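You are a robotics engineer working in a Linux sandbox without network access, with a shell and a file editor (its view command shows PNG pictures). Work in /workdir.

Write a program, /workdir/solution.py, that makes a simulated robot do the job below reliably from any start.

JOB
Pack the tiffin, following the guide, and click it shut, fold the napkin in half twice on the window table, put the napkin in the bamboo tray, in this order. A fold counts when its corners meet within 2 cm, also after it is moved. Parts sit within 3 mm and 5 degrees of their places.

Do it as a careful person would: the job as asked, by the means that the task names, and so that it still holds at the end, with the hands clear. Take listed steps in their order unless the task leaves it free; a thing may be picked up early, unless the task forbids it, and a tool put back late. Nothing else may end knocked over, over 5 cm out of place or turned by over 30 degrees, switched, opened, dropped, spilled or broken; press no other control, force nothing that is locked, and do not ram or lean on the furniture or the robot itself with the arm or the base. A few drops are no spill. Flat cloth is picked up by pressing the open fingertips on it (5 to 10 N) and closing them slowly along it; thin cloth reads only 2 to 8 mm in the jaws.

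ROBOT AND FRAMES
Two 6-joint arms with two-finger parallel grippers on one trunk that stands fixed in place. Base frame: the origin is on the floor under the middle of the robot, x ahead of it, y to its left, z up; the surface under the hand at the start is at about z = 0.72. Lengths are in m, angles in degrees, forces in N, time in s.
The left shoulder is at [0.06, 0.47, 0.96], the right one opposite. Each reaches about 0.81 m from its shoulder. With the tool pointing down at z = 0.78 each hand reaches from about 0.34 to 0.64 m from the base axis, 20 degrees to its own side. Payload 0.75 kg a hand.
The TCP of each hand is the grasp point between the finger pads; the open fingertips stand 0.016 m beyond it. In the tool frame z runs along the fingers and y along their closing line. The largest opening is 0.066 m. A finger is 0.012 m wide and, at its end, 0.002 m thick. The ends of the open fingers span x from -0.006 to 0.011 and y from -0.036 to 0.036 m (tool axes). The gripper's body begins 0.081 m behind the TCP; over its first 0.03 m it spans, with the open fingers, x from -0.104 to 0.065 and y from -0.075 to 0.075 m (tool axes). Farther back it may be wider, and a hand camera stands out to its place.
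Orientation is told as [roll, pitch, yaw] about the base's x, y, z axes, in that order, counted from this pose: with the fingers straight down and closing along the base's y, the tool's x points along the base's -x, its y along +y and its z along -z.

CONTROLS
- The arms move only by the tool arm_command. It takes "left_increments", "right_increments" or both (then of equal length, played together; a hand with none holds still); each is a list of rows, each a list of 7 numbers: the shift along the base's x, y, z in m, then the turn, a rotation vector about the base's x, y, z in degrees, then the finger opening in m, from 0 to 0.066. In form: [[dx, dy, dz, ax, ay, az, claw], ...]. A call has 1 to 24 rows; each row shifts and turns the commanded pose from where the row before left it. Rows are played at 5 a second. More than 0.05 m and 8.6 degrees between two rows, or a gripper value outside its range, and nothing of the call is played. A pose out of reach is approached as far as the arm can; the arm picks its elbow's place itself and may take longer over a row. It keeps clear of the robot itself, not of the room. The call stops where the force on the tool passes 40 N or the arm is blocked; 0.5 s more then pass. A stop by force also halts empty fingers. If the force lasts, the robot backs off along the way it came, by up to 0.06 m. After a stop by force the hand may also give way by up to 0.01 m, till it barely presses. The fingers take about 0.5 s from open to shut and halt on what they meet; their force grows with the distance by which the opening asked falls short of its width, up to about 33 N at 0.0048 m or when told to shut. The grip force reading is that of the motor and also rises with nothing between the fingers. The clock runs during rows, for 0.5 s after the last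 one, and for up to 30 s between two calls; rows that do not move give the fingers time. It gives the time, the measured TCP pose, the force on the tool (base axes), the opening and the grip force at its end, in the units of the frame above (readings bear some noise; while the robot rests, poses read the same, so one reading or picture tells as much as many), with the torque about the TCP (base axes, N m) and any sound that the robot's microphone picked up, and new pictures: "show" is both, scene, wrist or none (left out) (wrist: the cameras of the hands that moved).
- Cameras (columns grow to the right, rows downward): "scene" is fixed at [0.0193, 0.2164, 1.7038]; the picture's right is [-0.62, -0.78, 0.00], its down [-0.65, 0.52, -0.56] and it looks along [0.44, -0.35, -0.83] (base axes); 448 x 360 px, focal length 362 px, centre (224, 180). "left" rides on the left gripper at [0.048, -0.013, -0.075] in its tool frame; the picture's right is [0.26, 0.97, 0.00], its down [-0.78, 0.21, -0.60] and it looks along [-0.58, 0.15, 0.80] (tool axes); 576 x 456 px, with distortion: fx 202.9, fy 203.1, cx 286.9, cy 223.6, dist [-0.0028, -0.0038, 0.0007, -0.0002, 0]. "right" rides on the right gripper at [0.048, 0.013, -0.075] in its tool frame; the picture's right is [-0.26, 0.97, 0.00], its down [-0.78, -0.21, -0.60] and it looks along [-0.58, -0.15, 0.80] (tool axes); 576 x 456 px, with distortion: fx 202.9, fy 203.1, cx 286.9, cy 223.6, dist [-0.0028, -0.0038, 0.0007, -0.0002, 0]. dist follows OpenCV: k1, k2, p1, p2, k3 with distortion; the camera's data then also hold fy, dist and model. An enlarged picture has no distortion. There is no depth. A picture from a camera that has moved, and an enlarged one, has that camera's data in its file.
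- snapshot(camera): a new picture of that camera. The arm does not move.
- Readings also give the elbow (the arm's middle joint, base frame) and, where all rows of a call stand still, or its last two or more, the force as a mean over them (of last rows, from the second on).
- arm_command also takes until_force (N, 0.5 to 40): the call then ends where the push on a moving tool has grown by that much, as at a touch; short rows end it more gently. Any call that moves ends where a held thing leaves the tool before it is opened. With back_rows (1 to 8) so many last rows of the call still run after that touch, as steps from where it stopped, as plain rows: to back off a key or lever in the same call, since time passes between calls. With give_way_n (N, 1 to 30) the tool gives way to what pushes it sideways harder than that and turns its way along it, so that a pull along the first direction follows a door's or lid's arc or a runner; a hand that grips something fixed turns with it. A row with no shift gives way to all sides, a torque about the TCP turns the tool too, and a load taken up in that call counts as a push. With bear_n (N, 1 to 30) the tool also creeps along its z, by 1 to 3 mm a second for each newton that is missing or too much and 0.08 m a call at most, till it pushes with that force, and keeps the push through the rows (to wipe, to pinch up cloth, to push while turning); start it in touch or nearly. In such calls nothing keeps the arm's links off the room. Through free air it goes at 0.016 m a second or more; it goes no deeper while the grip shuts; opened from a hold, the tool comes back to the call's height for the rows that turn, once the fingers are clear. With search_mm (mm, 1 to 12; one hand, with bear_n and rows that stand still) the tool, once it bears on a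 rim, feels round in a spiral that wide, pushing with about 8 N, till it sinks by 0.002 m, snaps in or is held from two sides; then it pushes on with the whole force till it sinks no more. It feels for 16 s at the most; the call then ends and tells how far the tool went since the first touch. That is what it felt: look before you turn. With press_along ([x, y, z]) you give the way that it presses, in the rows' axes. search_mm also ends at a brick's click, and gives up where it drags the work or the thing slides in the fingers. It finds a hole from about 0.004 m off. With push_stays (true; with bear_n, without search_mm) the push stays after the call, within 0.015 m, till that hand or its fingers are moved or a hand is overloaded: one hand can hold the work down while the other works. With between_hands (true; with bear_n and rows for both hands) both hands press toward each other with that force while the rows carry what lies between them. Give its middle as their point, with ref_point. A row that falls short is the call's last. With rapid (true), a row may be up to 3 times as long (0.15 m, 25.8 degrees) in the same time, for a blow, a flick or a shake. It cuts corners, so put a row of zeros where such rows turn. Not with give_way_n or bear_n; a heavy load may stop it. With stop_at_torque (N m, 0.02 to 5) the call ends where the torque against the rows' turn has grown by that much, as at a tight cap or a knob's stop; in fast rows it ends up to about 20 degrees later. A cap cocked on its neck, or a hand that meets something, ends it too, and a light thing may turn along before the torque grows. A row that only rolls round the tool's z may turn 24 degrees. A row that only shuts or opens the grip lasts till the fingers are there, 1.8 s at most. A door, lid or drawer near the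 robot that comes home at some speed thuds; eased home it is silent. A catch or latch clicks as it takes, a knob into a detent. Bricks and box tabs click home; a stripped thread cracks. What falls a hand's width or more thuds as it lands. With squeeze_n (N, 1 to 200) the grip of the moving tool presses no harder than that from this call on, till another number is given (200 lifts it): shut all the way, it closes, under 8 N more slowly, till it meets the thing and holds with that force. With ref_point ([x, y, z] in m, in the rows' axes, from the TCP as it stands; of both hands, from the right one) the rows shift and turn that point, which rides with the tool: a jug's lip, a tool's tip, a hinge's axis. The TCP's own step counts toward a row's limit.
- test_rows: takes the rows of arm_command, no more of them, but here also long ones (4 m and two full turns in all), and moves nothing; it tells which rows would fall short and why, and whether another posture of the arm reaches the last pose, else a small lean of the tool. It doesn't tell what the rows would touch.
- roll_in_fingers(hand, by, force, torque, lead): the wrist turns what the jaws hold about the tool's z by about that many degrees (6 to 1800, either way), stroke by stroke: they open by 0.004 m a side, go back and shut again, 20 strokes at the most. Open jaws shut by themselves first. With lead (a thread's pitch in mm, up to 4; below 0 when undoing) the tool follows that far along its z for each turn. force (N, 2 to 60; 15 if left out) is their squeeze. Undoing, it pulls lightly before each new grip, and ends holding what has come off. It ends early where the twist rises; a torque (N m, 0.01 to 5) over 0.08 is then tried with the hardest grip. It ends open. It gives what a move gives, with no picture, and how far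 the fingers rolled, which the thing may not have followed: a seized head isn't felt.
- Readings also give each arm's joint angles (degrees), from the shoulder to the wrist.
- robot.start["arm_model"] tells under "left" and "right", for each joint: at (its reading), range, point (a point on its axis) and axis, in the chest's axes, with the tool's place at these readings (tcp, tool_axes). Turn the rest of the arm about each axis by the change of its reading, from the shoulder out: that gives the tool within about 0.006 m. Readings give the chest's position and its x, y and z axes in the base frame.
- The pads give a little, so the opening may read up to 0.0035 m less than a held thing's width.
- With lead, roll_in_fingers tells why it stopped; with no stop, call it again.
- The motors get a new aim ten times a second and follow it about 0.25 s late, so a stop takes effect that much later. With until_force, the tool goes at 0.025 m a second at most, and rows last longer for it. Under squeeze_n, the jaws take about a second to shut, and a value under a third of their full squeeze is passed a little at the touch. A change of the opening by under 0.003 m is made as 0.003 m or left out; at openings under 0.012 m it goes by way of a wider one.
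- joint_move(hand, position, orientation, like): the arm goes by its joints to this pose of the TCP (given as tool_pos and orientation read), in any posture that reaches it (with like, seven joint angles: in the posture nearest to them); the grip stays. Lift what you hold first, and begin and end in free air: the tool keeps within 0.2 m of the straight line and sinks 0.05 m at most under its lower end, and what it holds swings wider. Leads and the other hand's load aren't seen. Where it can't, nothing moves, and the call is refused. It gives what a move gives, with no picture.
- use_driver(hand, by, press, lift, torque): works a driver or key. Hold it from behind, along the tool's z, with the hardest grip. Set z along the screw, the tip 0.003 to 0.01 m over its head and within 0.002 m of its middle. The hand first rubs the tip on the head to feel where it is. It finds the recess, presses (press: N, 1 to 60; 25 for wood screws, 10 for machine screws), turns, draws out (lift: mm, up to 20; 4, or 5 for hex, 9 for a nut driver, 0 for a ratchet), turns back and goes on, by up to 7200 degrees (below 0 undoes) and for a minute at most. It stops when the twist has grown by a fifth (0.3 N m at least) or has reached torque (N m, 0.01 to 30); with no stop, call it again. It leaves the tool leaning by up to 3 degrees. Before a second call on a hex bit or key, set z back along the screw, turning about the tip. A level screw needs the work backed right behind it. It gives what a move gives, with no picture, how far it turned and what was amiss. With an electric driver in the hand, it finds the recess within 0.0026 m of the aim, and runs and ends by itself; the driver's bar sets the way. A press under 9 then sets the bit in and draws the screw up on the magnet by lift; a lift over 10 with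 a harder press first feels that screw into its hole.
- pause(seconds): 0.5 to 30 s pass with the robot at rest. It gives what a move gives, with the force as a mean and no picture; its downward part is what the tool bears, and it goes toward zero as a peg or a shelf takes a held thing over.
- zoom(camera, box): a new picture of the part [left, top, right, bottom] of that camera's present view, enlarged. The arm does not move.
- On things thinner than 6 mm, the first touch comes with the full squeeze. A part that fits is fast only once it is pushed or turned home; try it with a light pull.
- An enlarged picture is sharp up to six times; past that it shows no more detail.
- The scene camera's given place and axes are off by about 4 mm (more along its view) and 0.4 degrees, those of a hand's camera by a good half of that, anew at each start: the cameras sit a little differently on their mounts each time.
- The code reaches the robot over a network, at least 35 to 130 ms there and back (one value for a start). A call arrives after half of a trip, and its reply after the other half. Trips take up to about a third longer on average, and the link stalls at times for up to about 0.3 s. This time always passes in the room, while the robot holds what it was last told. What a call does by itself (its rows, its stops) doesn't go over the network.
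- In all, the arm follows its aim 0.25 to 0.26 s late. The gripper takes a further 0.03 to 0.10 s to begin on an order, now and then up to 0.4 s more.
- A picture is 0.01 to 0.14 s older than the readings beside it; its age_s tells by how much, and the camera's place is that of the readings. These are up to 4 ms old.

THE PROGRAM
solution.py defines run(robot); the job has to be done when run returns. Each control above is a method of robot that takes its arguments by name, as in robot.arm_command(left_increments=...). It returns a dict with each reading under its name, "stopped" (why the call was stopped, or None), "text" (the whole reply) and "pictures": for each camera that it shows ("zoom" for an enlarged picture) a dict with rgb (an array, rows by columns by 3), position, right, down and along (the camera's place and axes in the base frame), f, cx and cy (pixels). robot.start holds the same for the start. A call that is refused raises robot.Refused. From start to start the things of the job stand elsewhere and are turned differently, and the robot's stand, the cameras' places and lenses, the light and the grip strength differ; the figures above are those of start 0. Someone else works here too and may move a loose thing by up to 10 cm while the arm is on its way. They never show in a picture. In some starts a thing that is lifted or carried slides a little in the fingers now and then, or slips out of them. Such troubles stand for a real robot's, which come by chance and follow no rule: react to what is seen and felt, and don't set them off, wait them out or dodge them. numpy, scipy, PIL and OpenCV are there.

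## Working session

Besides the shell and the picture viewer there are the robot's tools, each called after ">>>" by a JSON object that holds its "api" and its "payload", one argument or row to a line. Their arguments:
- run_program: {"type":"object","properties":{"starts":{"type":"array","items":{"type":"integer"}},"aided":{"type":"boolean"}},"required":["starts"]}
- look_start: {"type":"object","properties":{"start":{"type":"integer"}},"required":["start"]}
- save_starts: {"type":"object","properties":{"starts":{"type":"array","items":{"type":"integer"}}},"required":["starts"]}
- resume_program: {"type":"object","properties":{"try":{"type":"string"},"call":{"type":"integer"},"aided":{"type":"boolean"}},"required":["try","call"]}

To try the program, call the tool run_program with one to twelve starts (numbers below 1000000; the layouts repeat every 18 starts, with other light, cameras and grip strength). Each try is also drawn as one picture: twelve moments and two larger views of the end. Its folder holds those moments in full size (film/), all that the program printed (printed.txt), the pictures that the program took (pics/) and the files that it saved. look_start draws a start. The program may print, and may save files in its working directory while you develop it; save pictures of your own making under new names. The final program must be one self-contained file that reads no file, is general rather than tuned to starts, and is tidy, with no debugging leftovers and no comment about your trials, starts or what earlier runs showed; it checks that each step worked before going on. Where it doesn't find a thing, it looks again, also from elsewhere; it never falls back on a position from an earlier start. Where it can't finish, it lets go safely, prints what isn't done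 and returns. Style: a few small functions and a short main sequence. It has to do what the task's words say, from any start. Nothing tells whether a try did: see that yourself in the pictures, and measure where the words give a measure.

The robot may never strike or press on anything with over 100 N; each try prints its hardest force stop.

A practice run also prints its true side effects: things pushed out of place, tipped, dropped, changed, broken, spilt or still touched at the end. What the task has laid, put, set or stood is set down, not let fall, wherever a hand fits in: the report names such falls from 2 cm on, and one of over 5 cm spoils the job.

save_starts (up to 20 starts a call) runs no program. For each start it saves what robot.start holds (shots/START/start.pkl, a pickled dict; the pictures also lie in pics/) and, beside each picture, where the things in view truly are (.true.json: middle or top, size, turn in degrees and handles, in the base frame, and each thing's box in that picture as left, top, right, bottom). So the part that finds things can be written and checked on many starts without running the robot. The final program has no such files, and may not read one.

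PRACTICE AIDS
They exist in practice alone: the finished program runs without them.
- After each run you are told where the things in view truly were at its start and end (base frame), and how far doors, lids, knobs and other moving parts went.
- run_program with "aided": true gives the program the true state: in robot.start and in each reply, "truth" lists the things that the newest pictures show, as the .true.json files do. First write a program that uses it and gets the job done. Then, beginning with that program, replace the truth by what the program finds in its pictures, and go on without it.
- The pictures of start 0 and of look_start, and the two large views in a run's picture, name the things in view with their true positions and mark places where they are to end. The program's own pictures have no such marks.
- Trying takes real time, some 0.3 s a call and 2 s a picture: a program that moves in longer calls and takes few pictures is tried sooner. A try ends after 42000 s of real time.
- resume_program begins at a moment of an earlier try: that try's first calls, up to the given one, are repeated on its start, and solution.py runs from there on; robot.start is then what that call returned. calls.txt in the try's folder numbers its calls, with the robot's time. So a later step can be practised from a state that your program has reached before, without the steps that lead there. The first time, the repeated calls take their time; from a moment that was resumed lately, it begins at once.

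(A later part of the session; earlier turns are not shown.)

```bash
cd /workdir && cat src/30_view.py src/40_calib.py src/50_things.py
```

```text
# ---------------------------------------------------------------- pictures

# One finger in tool axes, y counted outward from the jaw's face: its outline, and the
# three straight edges that the hand camera sees against the room.
FINGER_PARTS = ([(0.009, 0, 0.016), (-0.001, 0, 0.016), (0.009, 0.002, 0.016),
                 (-0.023, 0.004, -0.055), (0.019, 0.003, -0.036), (0.019, 0.021, -0.036)],
                [(0.026, 0.003, -0.041), (0.026, 0.028, -0.041), (-0.021, 0.004, -0.05), (0.026, 0.006, -0.06),
                 (0.026, 0.028, -0.06), (-0.018, 0.005, -0.078), (0.018, 0.028, -0.074)])
FINGER_EDGES = np.array([[(-0.0011, -0.0006, 0.0144), (-0.0209, 0.0045, -0.0447)],
                         [(0.0087, -0.0003, 0.0153), (-0.0005, -0.0007, 0.0144)],
                         [(0.0083, 0.0018, 0.0155), (0.0170, 0.0168, -0.0247)]])


def finger_points(points, side, width):
    return (np.asarray(points) + [0, width / 2, 0]) * [1, side, 1]


class View:
    """A picture without distortion, and the true place of its camera."""

    def __init__(self, picture, arm=None):
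        self.f, self.middle = picture["f"], np.array([picture["cx"], picture["cy"]]) - 0.5
        rgb = np.asarray(picture["rgb"], np.float32)
        if picture.get("dist") is not None:
            lens = [np.array([[self.f, 0, self.middle[0]], [0, fy, self.middle[1]], [0, 0, 1]])
                    for fy in (picture.get("fy", self.f), self.f)]
            rgb = cv2.undistort(rgb, lens[0], np.array(picture["dist"], float), None, lens[1])
        self.rgb = cv2.GaussianBlur(rgb, (0, 0), 0.7)
        self.pos = np.array(picture["position"], float)
        self.rot = Rotation.from_matrix(np.transpose([picture[k] for k in ("right", "down", "along")])).as_matrix()
        self.free = np.zeros(rgb.shape[:2], np.float32)
        self.free[3:-3, 3:-3] = 1
        self.layers = np.dstack([self.tints(), 0.5 * self.warmth(), 0.25 * np.log(self.light() + 20)])
        self.arm = arm
        if arm:
            self.q, self.width = arm.q, arm.width
            pos, rot, _ = arm.forward(self.q)
            self.seat = (self.pos - pos) @ rot, rot.T @ self.rot
            self.place(arm.offsets, arm.mount)
            for side in (-1, 1):
                for part in FINGER_PARTS:
                    self.hide(self.from_tool(finger_points(part, side, self.width)), self.f / 50)

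    def place(self, offsets, mount):
        self.tcp, self.tool, _ = self.arm.forward(self.q + offsets)
        self.pos = self.tcp + self.tool @ (self.seat[0] + mount[:3])
        self.rot = self.tool @ turn(mount[3:]) @ self.seat[1]

    def from_tool(self, points):
        return self.tcp + points @ self.tool.T

    def project(self, points):
        local = (points - self.pos) @ self.rot
        return self.f * local[..., :2] / np.maximum(local[..., 2:], 1e-3) + self.middle

    def ground(self, pixels, z):
        """Where the rays of these pixels meet the level z."""
        flat = (np.asarray(pixels) - self.middle) / self.f
        rays = np.concatenate([flat, np.ones_like(flat[..., :1])], -1) @ self.rot.T
        return self.pos + rays * (z - self.pos[2]) / np.minimum(rays[..., 2:], -1e-3)

    def hide(self, points, margin=0):
        """Mark what lies behind the hull of these points as not seen."""
        hull = cv2.convexHull(np.int32(np.clip(self.project(points), -3000, 3000)))
        cv2.fillConvexPoly(self.free, hull, 0)
        cv2.polylines(self.free, [hull], True, 0, 1 + int(2 * margin))

    def light(self):
        return self.rgb.mean(2)

    def warmth(self):
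        """From about -0.3 (the board) over 0 (steel) and 0.4 (wood) to 0.7 (a laddoo)."""
        return (self.rgb[..., 0] - self.rgb[..., 2]) / (self.rgb[..., 0] + self.rgb[..., 2] + 10)

    def tints(self):
        """Red against blue and green against both, in units of the light around."""
        red, green, blue = np.moveaxis(self.rgb, 2, 0)
        around = cv2.blur(self.light(), (31, 31)) + 30
        return np.dstack([(red - blue) / around, (2 * green - red - blue) / around])


def look(arm):
    """A new view from a hand's camera."""
    return View(arm.robot.snapshot(camera=arm.side)["pictures"][arm.side], arm)


def sample(image, pixels):
    """An image's values at pixels of any shape; zero outside it."""
    if image.ndim == 3:
        return np.stack([sample(image[..., k], pixels) for k in range(image.shape[2])], -1)
    return map_coordinates(image, [pixels[..., 1], pixels[..., 0]], order=1)


def normals(pixels, inside):
    """Unit normals of a convex outline in a picture, pointing away from a pixel inside."""
    along = np.gradient(pixels, axis=0)
    across = unit(along[:, ::-1] * [1, -1] + 1e-9)
    return across * np.sign(((pixels - inside) * across).sum(1, keepdims=True))


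def find_edges(image, pixels, outward, reach, least):
    """The steepest step within reach of each pixel along its normal, and whether it is clear.

    A grey image has to rise outward; in an image of several layers any change counts.
    """
    steps = np.arange(-reach - 1.5, reach + 1.6, 0.5)
    profile = sample(image, pixels[:, None] + outward[:, None] * steps[:, None])
    rise = profile[:, 4:] - profile[:, :-4]
    if rise.ndim == 3:
        rise = np.linalg.norm(rise, axis=2)
    best, rows = rise[:, 1:-1].argmax(1) + 1, np.arange(len(pixels))
    before, peak, after = rise[rows, best - 1], rise[rows, best], rise[rows, best + 1]
    shift = steps[best + 2] + 0.25 * (after - before) / np.maximum(2 * peak - before - after, 1e-6)
    clear = (peak > least) & (peak >= np.maximum(before, after))
    return pixels + outward * np.where(clear, shift, 0)[:, None], clear


def finger_marks(view, reach):
    """Points on the fingers' edges in tool axes, the pixels that show them, and their normals."""
    points, found, across, light = [], [], [], view.light()
    for side in (-1, 1):
        inside = view.project(view.from_tool(finger_points((0.002, 0.003, -0.005), side, view.width)))
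        for (a, b), count in zip(FINGER_EDGES, (10, 4, 10)):
            edge = finger_points(a + (b - a) * np.linspace(0.2, 0.8, count)[:, None], side, view.width)
            pixels = view.project(view.from_tool(edge))
            outward = normals(pixels, inside)
            pixels, clear = find_edges(np.sqrt(light), pixels, outward, reach, 1.0)
            points.append(edge[clear]), found.append(pixels[clear]), across.append(outward[clear])
    return np.vstack(points), np.vstack(found), np.vstack(across)


# ---------------------------------------------------------------- calibration

class Plan:
    """A grid on the table; pictures are laid on it as seen from above."""

    def __init__(self, centre, half, cell):
        half = np.broadcast_to(half, 2)
        self.cell = cell
        self.xy = np.stack(np.meshgrid(*[c + np.arange(-h, h, cell) for c, h in zip(centre, half)], indexing="ij"), -1)

    def lay(self, view, image, z):
        """An image on this grid at level z, and where the view really sees it."""
        pixels = np.float32(view.project(np.dstack([self.xy, np.full(self.xy.shape[:2], z)])))
        return [cv2.remap(np.float32(layer), pixels, None, cv2.INTER_LINEAR) for layer in (image, view.free)]

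    def stencil(self, half, yaw=0.0):
        """Coordinates along and across a heading, on a patch of this grid."""
        steps = np.arange(-int(half / self.cell), int(half / self.cell) + 1) * self.cell
        x, y = np.meshgrid(steps, steps, indexing="ij")
        return x * np.cos(yaw) + y * np.sin(yaw), y * np.cos(yaw) - x * np.sin(yaw)

    def best(self, score):
        index = np.unravel_index(score.argmax(), score.shape)
        return self.xy[index], float(score[index])


def mean_under(image, shape):
    return cv2.filter2D(np.float32(image), -1, np.float32(shape / np.abs(shape).sum()), borderType=cv2.BORDER_CONSTANT)


def find_board(view):
    """The board's x, y and turn, to a centimetre or so, or None."""
    plan, found = Plan((0.5, -0.3), (0.45, 0.8), 0.005), []
    warmth, seen = plan.lay(view, view.warmth(), BOARD_Z)
    blue = seen * (warmth < -0.12)
    for yaw in np.radians(np.arange(-30, 31, 2)):
        along, across = plan.stencil(0.4, yaw)
        beyond = np.maximum(np.abs(along) - BOARD_HALF[0], np.abs(across) - BOARD_HALF[1])
        score = mean_under(blue - 0.2 * seen * (warmth > 0.1), beyond < 0) - mean_under(blue, (beyond > 0) & (beyond < 0.04))
        xy, value = plan.best(score)
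        found.append((value, *xy, yaw))
    return np.array(max(found)[1:]) if max(found)[0] > 0.1 else None


def on_board(board, points):
    return points @ turn(board[2] * UP).T + at(board, 0)


def board_marks(view, board, reach):
    """Points on the board's outline in its own axes, the pixels that show them, and their normals."""
    points, found, across = [], [], []
    warmth, tint, inside = view.warmth(), view.tints()[..., 0], view.project(at(board, BOARD_Z))
    camera = (view.pos - at(board, 0)) @ turn(board[2] * UP)
    for axis, side in ((0, -1), (0, 1), (1, -1), (1, 1)):
        along = np.arange(0.01 - BOARD_HALF[1 - axis], BOARD_HALF[1 - axis], 0.008)
        edge = np.full((len(along), 3), TABLE_Z if side * camera[axis] > BOARD_HALF[axis] else BOARD_Z)
        edge[:, axis], edge[:, 1 - axis] = side * BOARD_HALF[axis], along
        pixels = view.project(on_board(board, edge))
        outward = normals(pixels, inside)
        pixels, clear = find_edges(np.clip(warmth, -0.15, 0.15) if reach > 8 else tint, pixels, outward, reach, 0.1)
        for step in (-5, -3, 3, 5):
            beside = pixels + step * outward
            clear &= (np.sign(step) * sample(warmth, beside) > 0.04) & (sample(view.free, beside) > 0.5)
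        points.append(edge[clear]), found.append(pixels[clear]), across.append(outward[clear])
    return np.vstack(points), np.vstack(found), np.vstack(across)


def calibrate(arm, views, board, board_spread):
    """Fit the arm's joint offsets, its camera's mount and the board's place to the edges in these views."""
    spread = np.r_[np.radians([1.5, 1.5, 1.5, 3, 3, 3]), [0.002] * 3, [0.002] * 3, board_spread]
    first = np.r_[np.zeros(12), board]
    readings = [arm.forward(view.q)[0] for view in views]

    def misfit(x, marks):
        errors = [(x - first) / spread]
        for view, reading, (rim, fingers) in zip(views, readings, marks):
            view.place(x[:6], x[6:12])
            errors.append((view.tcp - reading) / 0.006)
            for points, (_, pixels, outward) in ((on_board(x[12:], rim[0]), rim), (view.from_tool(fingers[0]), fingers)):
                miss = ((view.project(points) - pixels) * outward).sum(1)
                errors.append(miss / (1 + (miss / softness) ** 2) ** 0.25)
        return np.concatenate(errors)

    x = np.r_[arm.offsets, arm.mount, board]
    for reach in (30, 20, 12, 6, 3, 3):
        softness = reach / 8
        marks = [(board_marks(view, x[12:], reach), finger_marks(view, min(reach, 12))) for view in views]
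        x = least_squares(misfit, x, x_scale=spread, args=(marks,), max_nfev=12).x
    errors = misfit(x, marks)
    arm.offsets, arm.mount = x[:6], x[6:12]
    return x[12:], sum(len(rim[0]) for rim, _ in marks), float(np.median(np.abs(errors)))


# ---------------------------------------------------------------- things

def ring(radius, z=0.0, count=72):
    angles = np.linspace(0, 2 * np.pi, count, endpoint=False)
    return np.c_[radius * np.cos(angles), radius * np.sin(angles), np.full(count, z)]


TIN_RADIUS, LADDOO_RADIUS = 0.056, 0.0185
# Per kind: the points whose hull is its outline, and how high their origin lies over its foot.
SHAPES = {
    "yellow tin": (ring(TIN_RADIUS), 0.046),
    "red tin": (ring(TIN_RADIUS), 0.046),
    "green tin": (ring(TIN_RADIUS), 0.052),
    "lid": (ring(TIN_RADIUS), 0.009),
    "roti": (np.vstack([ring(0.012, end, 36)[:, [2, 0, 1]] * [1, 1, 0.85] for end in (-0.033, 0.033)]), 0.010),
    "laddoo": (np.vstack([ring(LADDOO_RADIUS * np.cos(a), LADDOO_RADIUS * np.sin(a), 40)
                          for a in np.linspace(-1.1, 1.5, 20)]), 0.0168),
}
RESTING = np.array([0.02, 0.02, 0.0007, 0.002, 0.002, 0.5])      # how far a first guess may be off
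IN_HAND = np.array([0.01, 0.01, 0.01, 0.2, 0.2, 0.2])


class Thing:
    def __init__(self, kind, pos, rot=np.eye(3)):
        self.kind, self.pos, self.rot = kind, np.array(pos, float), rot
        self.body, self.height = SHAPES[kind]
        self.support = 0.0

    def points(self):
        return self.pos + self.body @ self.rot.T

    def outline(self, view, count=60):
        """Points spread evenly along its outline in a view: in its own axes, as pixels, their normals."""
        pixels = view.project(self.points())
        hull = cv2.convexHull(np.float32(pixels), returnPoints=False)[:, 0]
        hull = np.r_[hull, hull[0]]
        length = np.r_[0, np.cumsum(np.linalg.norm(np.diff(pixels[hull], axis=0), axis=1))]
        marks = (np.arange(count) + 0.5) / count * length[-1]
        own = np.transpose([np.interp(marks, length, axis) for axis in self.body[hull].T])
        pixels = view.project(self.pos + own @ self.rot.T)
        return own, pixels, normals(pixels, view.project(self.pos))

    def marks(self, view, reach):
        """Its outline's points with a clear edge in reach; and how many are in sight at all."""
        own, pixels, outward = self.outline(view)
        seen = sample(view.free, pixels) > 0.5
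        found, clear = find_edges(view.layers, pixels, outward, reach, 0.12)
        clear &= seen & (sample(view.free, found) > 0.5)
        return own[clear], found[clear], outward[clear], seen.sum()

    def fit(self, views, spread=RESTING, reach=0.006):
        """Move it onto the edges in these views; support tells what share of its outline they bear out."""
        pos, rot, x = self.pos, self.rot, np.zeros(6)

        def misses(x):
            self.pos, self.rot = pos + x[:3], turn(x[3:]) @ rot
            return np.concatenate([((view.project(self.pos + own @ self.rot.T) - found) * outward).sum(1)
                                   for view, (own, found, outward, _) in zip(views, marks)])

        def misfit(x):
            miss = misses(x)
            return np.r_[miss / np.sqrt(1 + (miss / softness) ** 2), 0.7 * x / spread]

        scales = [view.f / np.linalg.norm(view.pos - pos) for view in views]
        for share in (1, 0.6, 0.3, 0.15, 0.15):
            marks = [self.marks(view, max(2.5, share * reach * scale)) for view, scale in zip(views, scales)]
            softness = max(0.8, share * reach * np.mean(scales) / 2)
            x = least_squares(misfit, x, x_scale=spread, max_nfev=8).x
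        self.miss = misses(x)
        self.support = (np.abs(self.miss) < 1.0).sum() / max(25, sum(mark[3] for mark in marks))
        return self
```

```bash
cd /workdir && cat src/70_napkin.py t_common.py t4.py
```

```text
# ---------------------------------------------------------------- the napkin

NAPKIN = 0.26
INSET = 0.014                  # how far from a side edge a corner is pinched
BARE = 0.007                   # how far outside the cloth the shoving finger starts


def disc(radius):
    return cv2.getStructuringElement(cv2.MORPH_ELLIPSE, (2 * int(radius) + 1,) * 2)


class Cloth:
    """Where some views show the napkin, on a plan round a point."""

    def __init__(self, views, centre, half=0.16, z=TABLE_Z + 0.002):
        self.plan = Plan(centre[:2], half, 0.001)
        votes = sum(self.vote(view, z) for view in views)
        mask = cv2.morphologyEx(np.uint8(votes > 0), cv2.MORPH_OPEN, disc(2))
        self.mask = cv2.morphologyEx(mask, cv2.MORPH_CLOSE, disc(4)) > 0
        self.points = self.plan.xy[self.mask]
        rim = self.mask & (cv2.dilate(np.uint8((votes < 0) & ~self.mask), disc(1)) > 0)
        slope = np.stack(np.gradient(cv2.GaussianBlur(np.float32(self.mask), (0, 0), 3)), -1)
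        self.rim, self.outward = self.plan.xy[rim], -unit(slope[rim] + 1e-9)

    def vote(self, view, z):
        """Above 0 for cloth (red checks, and what is not as yellow as wood beside them), below 0 for none."""
        rgb, seen = self.plan.lay(view, view.rgb, z)
        red, green, blue = np.moveaxis(rgb, 2, 0)
        total = rgb.sum(2) + 20
        seen = (seen > 0.5) & (total > 0.3 * np.percentile(total, 95))
        yellow = (green - blue) / total
        checks = cv2.erode(np.uint8(seen & ((red - 2 * green + blue) / total > 0.1)), disc(2))
        if checks.sum() < 50:
            return -1.0 * seen
        near = cv2.dilate(checks, disc(26)) > 0
        pale = np.median(yellow[seen & (cv2.morphologyEx(checks, cv2.MORPH_CLOSE, disc(14)) > 0)])
        wood = np.float32(seen & (yellow > pale + 0.025))
        around = cv2.blur(yellow * wood, (61, 61)) / (cv2.blur(wood, (61, 61)) + 1e-6)
        cloth = near & (yellow < pale + np.maximum(0.025, 0.5 * (around - pale)))
        return seen * np.where(cloth | (checks > 0), 1.0, -0.9)

    def corner(self, guess, u, v, within=0.05):
        """The corner near a guess whose edges run inward along u and v; or None."""
        axes = np.array([u[:2], v[:2]])
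        local = (self.points - guess[:2]) @ axes.T
        local = local[np.abs(local).max(1) < within]
        if len(local) < 300:
            return None
        rim, spot = (self.rim - guess[:2]) @ axes.T, local[local.sum(1).argmin()]
        for reach in (0.03, 0.012):
            for k in (0, 1):
                along = rim[:, 1 - k] - spot[1 - k]
                on = (self.outward @ axes[k] < -0.8) & (np.abs(rim[:, k] - spot[k]) < reach) & (along > -0.01) & (along < 0.04)
                if on.sum() < 8:
                    return None
                nearest = np.argsort(along[on])[:22]
                spot[k] = np.median(rim[on, k][nearest])
        return at(guess[:2] + spot @ axes, TABLE_Z)

    def edge(self, point, inward, within=0.03):
        """Where the outermost layer begins, on a finger's way inward through a point."""
        offset = self.points - point[:2]
        along, across = offset @ inward[:2], offset @ np.cross(UP, inward)[:2]
        along = along[(np.abs(across) < 0.008) & (np.abs(along) < within)]
        return point + inward * np.percentile(along, 1) if len(along) > 50 else point

    def box(self):
        """The middle, the two sides and the turn (within 45 degrees) of the rectangle round it."""
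        middle, sides, degrees = cv2.minAreaRect(np.float32(self.points))
        quarters = round(degrees / 90)
        return at(middle, TABLE_Z), np.array(sides[::-1] if quarters % 2 else sides), np.radians(degrees - 90 * quarters)


def squeeze(hands, opening, force):
    """Press the fingertips down, then change the opening while each hand's inner finger stays put."""
    press = dict(bear_n=force, press_along=[0, 0, -1])
    play({arm: [[0] * 6 + [arm.opening]] * 6 for arm in hands}, **press)
    rows = {}
    for arm, inward in hands.items():
        shift = inward * (arm.opening - opening) / 16
        rows[arm] = [[*shift, 0, 0, 0, w] for w in np.linspace(arm.opening, opening, 9)[1:]] + [[0] * 6 + [opening]] * 3
        arm.opening = opening
    play(rows, **press)


def pinch(arm, edge, inward, yaw, depth):
    """Take all layers at an edge: one finger pins them, the other shoves them up against it."""
    arm.opening = depth + BARE
    middle = edge + inward * (depth - arm.opening / 2)
    across = np.cross(UP, inward)
    pos, rot = arm.reaching(middle, yaw, bearing(across * (across @ (middle - arm.shoulder))))
    arm.move(pos + 0.012 * UP, rot, step=0.02, within=0.002)
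    squeeze({arm: inward}, 0.0, 7)
    held = arm.width
    arm.move(arm.pos + 0.012 * UP, rot, within=0.005)
    print("pinch", arm.side, held, arm.width, arm.tip.round(3))
    return arm.width


def pinch_corner(arm, guess, u, v, yaw, depth):
    """Pinch the corner near a guess, whose edges run inward along u and v, closing along u."""
    arm.opening = depth + BARE
    pos, rot = arm.reaching(guess + u * depth / 2 + v * INSET + 0.07 * UP, yaw)
    arm.move(pos - 0.015 * rot[:, 0], rot)
    cloth = Cloth([look(arm)], guess)
    corner = cloth.corner(guess, u, v)
    print("corner", arm.side, guess.round(3), corner)
    if corner is None:
        raise Trouble("a corner of the napkin is not where it was")
    return pinch(arm, cloth.edge(corner + v * INSET, u), u, yaw, depth)


def fold(left, right, pose, bottom, back, depth, span):
    """Lay the hanging napkin down from `bottom` along `back`, and bring the held corners onto the lower ones.

    pose(arm, tip, turned) gives a hand's pose; the left hand is on the left of `back`.
    """
    side = {left: np.cross(UP, back), right: np.cross(back, UP)}
    hanging = NAPKIN - depth

    def carry(*places, step=0.02):
        sweep({arm: [pose(arm, bottom + back * along + side[arm] * span / 2 + UP * height) for along, height in places]
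               for arm in side}, step)

    carry((-0.02, hanging + 0.015), (0.02, hanging - 0.012), (0.08, hanging - 0.07), (0.16, hanging - 0.13))
    carry((0.125, hanging - 0.135), (0.075, 0.06))
    corners = []
    for arm in side:
        guess = bottom + side[arm] * (span / 2 + INSET)
        corners.append(Cloth([look(arm)], guess).corner(guess, back, -side[arm]))
        print("lower", arm.side, guess.round(3), corners[-1])
    if any(corner is None for corner in corners):
        raise Trouble("the napkin's lower corners are not in sight")
    bottom, across = np.mean(corners, 0), unit(corners[0] - corners[1])
    back, side = np.cross(across, UP), {left: across, right: -across}
    carry((depth + 0.012, 0.028), (depth, 0.012), step=0.012)
    carry((depth, 0.01))
    squeeze({arm: back for arm in side}, depth + BARE, 3)
    sweep({arm: [(arm.pos + 0.03 * UP, arm.rot), (arm.pos + 0.1 * UP + 0.02 * side[arm], arm.rot)] for arm in side})
    return corners


def second_fold(left, right, corners, place):
    """Fold the half napkin, whose near end has these corners, from a place on the table's near side."""
    v = unit(corners[0] - corners[1])
    u, depth = np.cross(v, UP), 0.03
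    yaw = {left: np.pi / 2, right: -np.pi / 2}
    right.move(*right.reaching(corners[1] - 0.09 * v + 0.03 * u + 0.12 * UP, yaw[right] + bearing(u), -yaw[right], 0.2))
    pinch_corner(left, corners[0], u, -v, yaw[left] + bearing(u), depth)
    left.move(*tip_pose(left.tip, hand_pose(yaw[left] + bearing(u), 0.52, bearing(-v))))
    pinch_corner(right, corners[1], u, v, yaw[right] + bearing(u), depth)
    span = gap(left.tip, right.tip) - 0.002

    def pose(arm, tip):
        return arm.reaching(tip, yaw[arm], -yaw[arm], 0.32)

    middle = at(left.tip + right.tip, 0) / 2
    sweep({arm: [pose(arm, at(middle + v * sign * span / 2 + u * ahead, TABLE_Z + height)) for ahead, height in ((0.015, 0.07), (0.04, 0.18))]
           for arm, sign in ((left, 1), (right, -1))})
    return fold(left, right, pose, place, heading(0), depth, span)

import pickle, os
np.set_printoptions(suppress=True,precision=3,linewidth=200)
NAME={'laddoo sweet':'laddoo','roti roll':'roti','red tiffin tin':'red tin','green tiffin tin':'green tin','yellow rice tin':'yellow tin','tiffin lid':'lid'}
D=np.radians
class Dev:
    def __init__(s,robot,state=None):
        s.robot=robot; s.T=[]; s.log=[]
        if state:
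            st=pickle.load(open(state,'rb')); now=robot.start; robot.start=dict(now,arm_model=st['model']); s.T=st['T']; s.board=st['board']
        s.R,s.L=Arm(robot,'right'),Arm(robot,'left'); s.note(robot.start)
        if state: s.R.offsets,s.R.mount=st['R']; s.L.offsets,s.L.mount=st['L']; s.R.opening=st.get('opening',OPEN)
    def note(s,r):
        new=r.get('truth',[]); s.T=[o for o in s.T if o['name'] not in [n['name'] for n in new]]+new
    def look(s,arm=None,tag=''):
        arm=arm or s.R; r=s.robot.snapshot(camera=arm.side); s.note(r); s.log.append(dict(tag=tag,side=arm.side,q=arm.q.copy(),width=arm.width,pic=r['pictures'][arm.side],truth=r.get('truth'))); return View(r['pictures'][arm.side],arm)
    def scene(s,P=None,half=0.1):
        if P is None: r=s.robot.snapshot(camera='scene')
        else:
            s.sv=v=View(s.robot.snapshot(camera='scene')['pictures']['scene']) if not hasattr(s,'sv') else s.sv; u=v.project(np.array(P)); h=half*v.f/np.linalg.norm(v.pos-P)
            r=s.robot.zoom(camera='scene',box=[max(0,u[0]-h*1.25),max(0,u[1]-h),min(448,u[0]+h*1.25),min(360,u[1]+h)])
        s.note(r); return r
    def true(s,name): return [o for o in s.T if NAME.get(o['name'],o['name'])==name]
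    def show(s,name): print('   truth',name,[(o['centre'],o.get('yaw'),o.get('tilt')) for o in s.true(name)])
    def thing(s,o):
        tb=s.true('blue board')[0]; k=NAME[o['name']]
        p=on_board(s.board,(at(o['centre'],0)-at(tb['centre'],0))@turn(D(tb['yaw']+90)*UP)); p[2]=o['foot_top_z'][0]+SHAPES[k][1]
        return Thing(k,p,turn(D(o['yaw']+90)*UP))
    def calib(s):
        R=s.R; b=find_board(View(s.robot.start['pictures']['scene'])); V=[]
        for dx,dy,z,yaw,lean,w in [(0.02,0.17,0.98,0,-15,.066),(0.02,-0.12,0.98,0,-15,.04),(-0.03,-0.12,0.92,-70,0,.066),(-0.03,-0.02,0.92,-100,0,.04),(-0.05,0.05,0.92,80,0,.066),(0.02,0.2,0.9,20,0,.04)]:
            R.opening=w; R.move(at(b[:2]+[dx,dy],z),hand_pose(D(yaw),D(lean),D(yaw))); V.append(s.look(tag='survey'))
        s.board,n,e=calibrate(R,V,b,[.02,.02,.05]); print('calib',np.degrees(R.offsets),R.mount*1e3,n,e)
    def st(s,tag='',arm=None):
        A=arm or s.R; r=A.reply; print(tag,'pos',(A.pos*1e3).round(1),'tilt',np.degrees(A.rot[:2,2]).round(1),'F',A.force,'w',A.width,'gf',r[A.side+'_grip_force'],r['stopped'],[l for l in r['text'].split('\n') if not l.startswith(('left','right','chest','t:'))])
    def save(s):
        pickle.dump(dict(model=s.robot.start['arm_model'],T=s.T,board=s.board if hasattr(s,'board') else None,R=(s.R.offsets,s.R.mount),L=(s.L.offsets,s.L.mount),log=s.log,opening=s.R.opening),open('state.pkl','wb'))
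def corners(d):
    return np.array(d.true('napkin')[0]['own_corners'])
def nap(d,tag=''):
    o=d.true('napkin')[0]; print('   nap',tag,(np.array(o['own_corners'])*1e3).round().astype(int).tolist(),o['top_z'],o['lies_open'])
def calibL(d):
    L=d.L; V=[]
    for x,y,z,yaw,lean,w in [(0.36,0.02,0.96,-90,0,.066),(0.45,0.06,0.9,-120,0,.04),(0.33,-0.06,0.92,-50,15,.066),(0.33,0.0,0.95,0,0,.04),(0.35,0.05,0.97,-30,-10,.066)]:
        L.opening=w; L.move(np.array([x,y,z]),hand_pose(D(yaw),D(lean),D(yaw))); V.append(d.look(L,tag='left'))
    b,n,e=calibrate(L,V,d.board,[.0003,.0003,.001]); print('calibL',np.degrees(L.offsets),L.mount*1e3,n,e)
def mine(d,p):
    tb=d.true('blue board')[0]; p=np.array(p,float)
    return on_board(d.board,(p-at(tb['centre'],0))@turn(D(tb['yaw']+90)*UP))

def P(x,y,z): return np.array([x,y,z],float)
X,Y=P(1,0,0),P(0,1,0)
def shot(d,tag,pic=True):
    if pic: d.scene(P(.38,-.05,.75),.25)
    nap(d,tag); print('     L',(d.L.tip*1e3).round(),d.L.width,'R',(d.R.tip*1e3).round(),d.R.width,d.L.reply['stopped'] or d.R.reply['stopped'] or '')
def hook(d):
    def look(arm):
        v=d.look(arm); nap(d); return v
    globals()['look']=look
def run(robot):
    d=Dev(robot,'/workdir/data/s17.pkl'); L,R=d.L,d.R; L.opening=R.opening=.03; hook(d)
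    try:
        c=corners(d); nap(d)
        k=second_fold(L,R,[P(.248,.098,TABLE_Z),P(.24,-.03,TABLE_Z)],P(.26,.005,TABLE_Z)); look(L); look(R); shot(d,'fold2')
    finally: d.save()
```

```bash
cd /workdir && cat t_common.py t4.py > t.py && ./build.sh t.py && ls runs && cat t_nap.py && cat dry.py
```

```text
002_start14
003_start0
004_start12
005_start12
006_start3
007_start2
008_start14
008_start22
008_start26
008_start27
008_start35
009_start3
010_start3
011_start0
012_start14
013_start14
014_start14
015_start14
016_start14
017_start0
018_start0
019_start0
020_start0
def P(x,y,z): return np.array([x,y,z],float)
X,Y=P(1,0,0),P(0,1,0)
def pinch(d,A,corner,u,v,yaw,w=0.03,out=0.005,inset=0.012,slide=0.0,force=7):
    g,rot=A.reaching(at(corner+u*(w/2+out)+v*inset,TABLE_Z+TIP),yaw); g=g+UP*TIP*(-1)-rot[:,2]*TIP-rot[:,0]*0.004
    A.opening=w; A.move(g+[0,0,.05],rot); A.move(g+[0,0,.014],rot,step=.015,within=.0015); d.look(A,'pinch')
    A.send([[0]*6+[w]]*7,bear_n=force); p0=A.pos
    A.opening=0; A.send([[*(u*slide*w/12),0,0,0,x] for x in np.linspace(w,0,7)[1:]]+[[0]*7]*4,bear_n=force); p1=A.pos; w1=A.width
    A.move(A.pos+[0,0,.012],rot,within=.004); d.look(A,'pinched'); print('pinch',A.side,'press',(p0*1e3).round(),'shut',(p1*1e3).round(),w1,'up',(A.pos*1e3).round(),A.width,A.reply[A.side+"_grip_force"])
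    if A.width<.0005: raise Trouble('missed')
    return p1[2]
def shot(d,tag,pic=True):
    if pic: d.scene(P(.4,.0,.78),.22)
    nap(d,tag); print('     L',(d.L.pos*1e3).round(),d.L.width,'R',(d.R.pos*1e3).round(),d.R.width,d.L.reply['stopped'] or d.R.reply['stopped'] or '')
def release(d,w=.03):
    L,R=d.L,d.R; L.opening=R.opening=w
    r=d.robot.arm_command(**{A.side+'_increments':[[0]*6+[x] for x in np.linspace(0,w,5)[1:]] for A in(L,R)}); L.read(r); R.read(r)
def fold1(d):
    L,R=d.L,d.R; x0=d.board[0]-.22+.035+.13
    c=corners(d); nap(d); near=sorted(range(4),key=lambda i:c[i][0])[:2]; l,r=sorted(near,key=lambda i:-c[i][1])
    v=unit(at(c[r]-c[l],0)); u=np.cross(UP,v); yaw=bearing(u)+np.pi/2
    zl=pinch(d,L,c[l],u,v,yaw); R.move(*R.reaching(at(c[r]+[0,-.03,0],.86),yaw)); zr=pinch(d,R,corners(d)[r],u,-v,yaw)
    W=gap(L.pos,R.pos)-.003; m=(L.pos+R.pos)/2; print('W',W)
    def go(*ms,step=.02):
        together({A:[A.reaching(m+k*heading(a+np.pi/2)*W/2,a+np.pi/2) for m,a in ms] for A,k in((L,1),(R,-1))},step)
    go((at(m+u*.02,.82),bearing(u)),(P(x0+.02,.1,1.0),0),*[(P(x0,.12,1.0),D(a)) for a in (-30,-60,-90)]); shot(d,'turned')
    a=D(-90); go((P(x0,.075,.97),a),(P(x0,.01,.90),a),(P(x0,-.06,.84),a)); shot(d,'laid')
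    c=corners(d); far=[i for i in range(4) if i not in near]; e=c[far].mean(0)
    go((at(e+[0,-.12,0],.84),a),(at(e+[0,-.06,0],.80),a)); d.look(L,'over'); d.look(R,'over'); shot(d,'over',0)
    c=corners(d); fl,fr=sorted(far,key=lambda i:-c[i][0]); e=c[far].mean(0); a=bearing(c[fl]-c[fr])-np.pi/2
    go((at(e+[0,-.008,0],.748),a),step=.012); go((at(e+[0,-.008,0],.746),a)); d.look(L,'down'); d.look(R,'down'); shot(d,'down',0)
    release(d); together({A:[(A.pos+[0,.01,.1],A.rot)] for A in(L,R)}); d.look(L,'done'); d.look(R,'done'); shot(d,'fold1')
def fold2(d):
    L,R=d.L,d.R; x0=d.board[0]-.22+.035; y0=.02
    rl,rr=hand_pose(D(90),D(18),D(-90)),hand_pose(D(-90),D(18),D(90))
    c=corners(d); near=sorted(range(4),key=lambda i:c[i][0])[:2]; far=[i for i in range(4) if i not in near]; k=P(c[near,0].max(),c[near,1].min(),0)
    u=unit(at(c[far].mean(0)-c[near].mean(0),0)); v=np.cross(UP,u); a=bearing(u)
    R.move(at(k+[.03,-.22,0],.88),rr); L.move(at(k+[.02,0,0],.85),hand_pose(D(90))); d.look(L,'half')
    zl=pinch(d,L,k,u,-v,a+D(90)); tip=L.pos+L.rot[:,2]*TIP; r=hand_pose(a+D(90),D(30),a-D(90)); L.move(tip-r[:,2]*TIP,r)
    c=corners(d); k=P(c[near,0].max()-.015,c[near,1].mean()-.122,0)
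    zr=pinch(d,R,k,u,v,a-D(90)); shot(d,'pinched')
    s=Y*(gap(L.pos+L.rot[:,2]*TIP,R.pos+R.rot[:,2]*TIP)/2-.001); print(s)
    def go(*ms,step=.02): together({L:[(m+s-rl[:,2]*TIP,rl) for m in ms],R:[(m-s-rr[:,2]*TIP,rr) for m in ms]},step)
    go(P(x0+.04,y0,.82),P(x0+.07,y0,.91),P(x0+.05,y0,.98),P(x0+.0,y0,.98)); shot(d,'hang')
    go(P(x0+.045,y0,.95),P(x0+.11,y0,.885),P(x0+.18,y0,.825)); shot(d,'laid')
    c=corners(d); e=c[far].mean(0); e[1]-=.012+s[1]
    if gap(e,P(x0,y0,0))>.06: raise Trouble('astray')
    go(at(e+[.12,0,0],.825),at(e+[.06,0,0],.785)); d.look(L,'over2'); d.look(R,'over2'); shot(d,'over',0)
    c=corners(d); e=c[far].mean(0); e[1]-=.012+s[1]
    go(at(e+[.008,0,0],.735),step=.012); go(at(e+[.008,0,0],.733)); d.look(L,'down2'); d.look(R,'down2'); shot(d,'down',0)
    release(d); together({L:[(L.pos+[0,.03,.1],L.rot)],R:[(R.pos+[0,-.03,.1],R.rot)]}); d.look(L,'done2'); d.look(R,'done2'); shot(d,'fold2')
def scoop(d,A,start,u,yaw,lean=20,w=0.03,travel=0.032,force=6,slide_first=False):
    """outer fingertip starts on the table at start, and travels along u"""
    rot=hand_pose(yaw,D(lean),bearing(u)); across=rot[:,1]*np.sign(rot[:,1]@u)
    g=at(start,TABLE_Z)+across*w/2-rot[:,2]*TIP-rot[:,0]*0.004
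    A.opening=w; A.move(g+[0,0,.05],rot); A.move(g+[0,0,.012],rot,step=.015,within=.0015)
    o=dict(bear_n=force,press_along=[0,0,-1])
    A.send([[0]*6+[w]]*7,**o); p0=A.pos
    slide=travel-w/2*np.cos(D(lean)); A.opening=0
    if slide_first:
        A.send([[*(u*slide/6),0,0,0,w]]*6,**o); d.look(A,'slid'); slide=0
    A.send([[*(u*slide/8-UP*w/2*np.sin(D(lean))/8),0,0,0,x] for x in np.linspace(w,0,9)[1:]]+[[0]*7]*4,**o); p1=A.pos; w1=A.width
    A.move(A.pos+[0,0,.015],rot,within=.004); print('scoop',A.side,'press',(p0*1e3).round(),'shut',(p1*1e3).round(),w1,'up',(A.pos*1e3).round(),A.width,A.reply[A.side+"_grip_force"])
"""kinematic dry run: python3 dry.py start [state.pkl]  (runs solution.py against a perfect arm, blank pictures)"""
import sys,pickle,copy,numpy as np,runpy,os,json
from scipy.spatial.transform import Rotation as Rot
G=runpy.run_path('solution.py'); Arm=G['Arm']
class Robot:
    Refused=Exception
    def __init__(s,start,state=None):
        s.start=pickle.load(open(f'/workdir/shots/{start%18}/start.pkl','rb')); s.t=0; s.calls=0
        s.start['truth']=json.load(open(f'/workdir/shots/{start%18}/pics/000_scene.true.json'))['things']
        if state:
            st=pickle.load(open(state,'rb')); s.start['arm_model']=st['model']; s.start.pop('truth')
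        s.A={k:Arm(s,k) for k in('left','right')}
        if state:
            for e in st['log']: s.A[e['side']].q=e['q']
        s.cmd={k:a.forward(a.q)[:2] for k,a in s.A.items()}; s.w={k:.066 for k in s.A}; s.start.update(s.reply())
    def reply(s):
        r=dict(stopped=None,text='',t=s.t,pictures=dict(s.start['pictures']))
        for k,a in s.A.items():
            p,R,_=a.forward(a.q); q=np.zeros(7); q[a.JOINTS]=np.degrees(a.q)
            r.update({k+'_tool_pos':p,k+'_orientation':Rot.from_matrix(R@G['DOWN_POSE']).as_euler('xyz',degrees=True),k+'_joint angles':q,k+'_width':max(s.w[k],.002),k+'_ft_force':[0,0,0],k+'_grip_force':0})
        return r
    def arm_command(s,**o):
        s.calls+=1; n=0
        for k,a in s.A.items():
            rows=o.get(k+'_increments',[]); assert len(rows)<=24; n=max(n,len(rows))
            for row in rows:
                assert np.linalg.norm(row[:3])<=.05 and np.linalg.norm(row[3:6])<=8.6 and 0<=row[6]<=.066,row
                p,R=s.cmd[k]; s.cmd[k]=(p+row[:3],Rot.from_rotvec(row[3:6],degrees=True).as_matrix()@R); s.w[k]=row[6]
                q=a.inverse(*s.cmd[k],a.q)
                if q is not None: a.q=a.q+np.sign(q-a.q)*np.maximum(np.abs(q-a.q)-a.FRICTION,0)
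        s.t+=n*.2+.6; return s.reply()
    def snapshot(s,camera): return s.reply()
    def zoom(s,camera,box): return s.reply()
r=Robot(int(sys.argv[1]),sys.argv[2] if len(sys.argv)>2 else None); os.makedirs('/tmp/dry',exist_ok=True); os.chdir('/tmp/dry')
G['run'](r); print('dry ok',r.t,r.calls)
```

>>> {"api": "resume_program", "payload": {
  "try": "017_start0",
  "call": 69,
  "aided": true
}}

```text
start 0: the program crashed; ended at 139 s after 14 calls; force stops 0; side effects: tf napkin is still touched; picture: runs/021_start0/film.png
truly, at the start (base frame, m): yellow rice tin middle [0.53, -0.465, 0.752], turned -90.0 degrees; roti roll middle [0.294, -0.465, 0.739], turned 0.0 degrees; roti roll middle [0.437, -0.562, 0.739], turned -176.0 degrees; roti roll middle [0.414, -0.465, 0.739], turned 0.0 degrees; laddoo sweet middle [0.496, -0.31, 0.747], turned 172.0 degrees; laddoo sweet middle [0.563, -0.206, 0.747], turned -82.0 degrees; laddoo sweet middle [0.587, -0.339, 0.747], turned 156.0 degrees; red tiffin tin middle [0.335, -0.602, 0.752], turned -90.0 degrees; green tiffin tin middle [0.42, -0.728, 0.755], turned -90.0 degrees; tiffin lid middle [0.52, -0.615, 0.744], turned -90.0 degrees; napkin middle [0.421, 0.065, 0.72], its own corners [[0.334, 0.235, 0.721], [0.253, -0.012, 0.721], [0.502, -0.097, 0.721], [0.582, 0.15, 0.722]], 100% lying open; window table top [0.605, -0.45, 0.72], turned -90.0 degrees; tray top [0.367, -0.292, 0.733], turned -90.0 degrees; blue board middle [0.435, -0.49, 0.724], turned -90.0 degrees; bamboo tray middle [0.367, -0.292, 0.739], turned -90.0 degrees
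truly, at the end (base frame, m): yellow rice tin middle [0.53, -0.465, 0.752], turned -90.0 degrees; roti roll middle [0.294, -0.465, 0.739], turned 0.0 degrees; roti roll middle [0.437, -0.562, 0.739], turned -176.0 degrees; roti roll middle [0.414, -0.465, 0.739], turned 0.0 degrees; laddoo sweet middle [0.501, -0.255, 0.747], turned -90.0 degrees; laddoo sweet middle [0.496, -0.31, 0.747], turned 172.0 degrees; laddoo sweet middle [0.563, -0.206, 0.747], turned -82.0 degrees; laddoo sweet middle [0.587, -0.339, 0.747], turned 156.0 degrees; red tiffin tin middle [0.335, -0.602, 0.752], turned -90.0 degrees; green tiffin tin middle [0.42, -0.728, 0.755], turned -90.0 degrees; tiffin lid middle [0.52, -0.615, 0.744], turned -90.0 degrees; napkin middle [0.364, 0.028, 0.723], its own corners [[0.494, 0.086, 0.724], [0.274, 0.085, 0.732], [0.246, 0.097, 0.721], [0.5, 0.071, 0.722]], 51% lying open; window table top [0.605, -0.45, 0.72], turned -90.0 degrees; tray top [0.367, -0.292, 0.733], turned -90.0 degrees; bamboo tray middle [0.367, -0.292, 0.739], turned -90.0 degrees
   nap  [[500, 81, 725], [247, 95, 721], [248, 101, 721], [505, 67, 722]] 0.734 0.51
   nap  [[500, 81, 725], [247, 95, 721], [248, 101, 721], [505, 67, 722]] 0.734 0.51
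corner left [0.248 0.098 0.72 ] [0.247 0.109 0.72 ]
pinch left 0.0014 0.0014 [0.272 0.091 0.734]
   nap  [[494, 86, 724], [274, 85, 732], [246, 97, 721], [500, 71, 722]] 0.756 0.51
corner right [ 0.24 -0.03  0.72] None
Traceback (most recent call last):
  File "solution.py", line 768, in run
    k=second_fold(L,R,[P(.248,.098,TABLE_Z),P(.24,-.03,TABLE_Z)],P(.26,.005,TABLE_Z)); look(L); look(R); shot(d,'fold2')
  File "solution.py", line 695, in second_fold
    pinch_corner(right, corners[1], u, v, yaw[right] + bearing(u), depth)
    ~~~~~~~~~~~~^^^^^^^^^^^^^^^^^^^^^^^^^^^^^^^^^^^^^^^^^^^^^^^^^^^^^^^^^
  File "solution.py", line 653, in pinch_corner
    raise Trouble("a corner of the napkin is not where it was")
<run_path>.Trouble: a corner of the napkin is not where it was
```

```bash
cd /workdir && ls runs/021_start0 runs/021_start0/pics runs/021_start0/film; cat runs/021_start0/calls.txt | tail -20; cat mont.py; cat off.py
```

```text
runs/021_start0:
calls.txt
film
film.png
pics
printed.txt
solution.py
state.pkl

runs/021_start0/film:
00_0s.png
01_14s.png
02_27s.png
03_33s.png
04_47s.png
05_65s.png
06_77s.png
07_88s.png
08_99s.png
09_111s.png
10_129s.png
11_139s.png

runs/021_start0/pics:
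086_zoom.json
086_zoom.png
090_left.json
090_left.png
103_right.json
103_right.png
64 99.4 s snapshot
65 111.0 s arm_command
66 112.9 s arm_command
67 113.0 s snapshot
68 113.2 s snapshot
69 113.4 s zoom
70 116.9 s arm_command
71 121.3 s arm_command
72 121.5 s snapshot
73 123.0 s arm_command
74 123.8 s arm_command
75 124.7 s arm_command
76 126.5 s arm_command
77 129.4 s arm_command
78 130.2 s arm_command
79 131.0 s arm_command
80 136.5 s arm_command
81 137.3 s arm_command
82 139.0 s arm_command
83 139.2 s snapshot
import sys,glob
from PIL import Image, ImageDraw
def mont(fs,out='v/a.png',cols=3,w=448):
    ims=[Image.open(f).convert('RGB') if isinstance(f,str) else Image.fromarray(f) for f in fs]
    h=max(int(im.size[1]*w/im.size[0]) for im in ims)
    cols=min(cols,len(ims))
    W=Image.new('RGB',(w*cols,h*((len(ims)+cols-1)//cols)))
    for i,im in enumerate(ims):
        im=im.resize((w,int(im.size[1]*w/im.size[0])),Image.LANCZOS)
        if isinstance(fs[i],str): ImageDraw.Draw(im).text((3,3),fs[i].split('/')[-1],fill=(255,255,0))
        W.paste(im,((i%cols)*w,(i//cols)*h))
    W.save(out)
if __name__=='__main__':
    cols=int(sys.argv[1]); w=int(sys.argv[2])
    mont(sys.argv[3:],cols=cols,w=w)
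import pickle, numpy as np, cv2
exec(open('lib.py').read()); exec(open('t_common.py').read())
from mont import mont
class FakeRobot:
    def __init__(s,start): s.start=start
def load(f,start=0):
    st=pickle.load(open(f,'rb')); s0=pickle.load(open(f'shots/{start%18}/start.pkl','rb')); s0['arm_model']=st['model']
    d=Dev(FakeRobot(s0),f); d.views=[]
    for e in st['log']:
        A=d.R if e['side']=='right' else d.L; A.q=e['q']; A.width=e['width']; v=View(e['pic'],A); v.tag=e['tag']; v.truth=e['truth']; d.views.append(v)
    return d
def draw(v,pts,col=(0,255,0),im=None,r=2):
    im=np.uint8(np.clip(v.rgb,0,255)).copy() if im is None else im
    for p in v.project(np.array(pts,float).reshape(-1,3)):
        if abs(p).max()<2000: cv2.circle(im,tuple(np.int32(p*16)),r*16,col,1,cv2.LINE_AA,4)
    return im
def ortho(v,c,half,z=0.721,cell=0.0005,pts=()):
    P=Plan(c[:2],half,cell); im,seen=P.lay(v,v.rgb,z); im=np.uint8(np.clip(im,0,255)).copy()
    for p in pts:
        u=(np.array(p[:2])-P.xy[0,0])/cell; cv2.drawMarker(im,(int(round(u[1])),int(round(u[0]))),(0,255,0),cv2.MARKER_CROSS,9,1)
    return im[::-1,::-1].copy()
def showcloth(v,c,half=.16,pts=()):
    C=Cloth([v],c,half); im=ortho(v,c,half,z=.722,cell=.001)[::-1,::-1].copy()
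    im[~C.mask]//=2
    for p in C.rim: u=np.int32(np.round((p-C.plan.xy[0,0])/.001)); im[u[0],u[1]]=(0,255,255)
    for p in pts:
        if p is not None: u=(p[:2]-C.plan.xy[0,0])/.001; cv2.circle(im,(int(round(u[1])),int(round(u[0]))),3,(0,0,255),-1)
    return im[::-1,::-1].copy()
```

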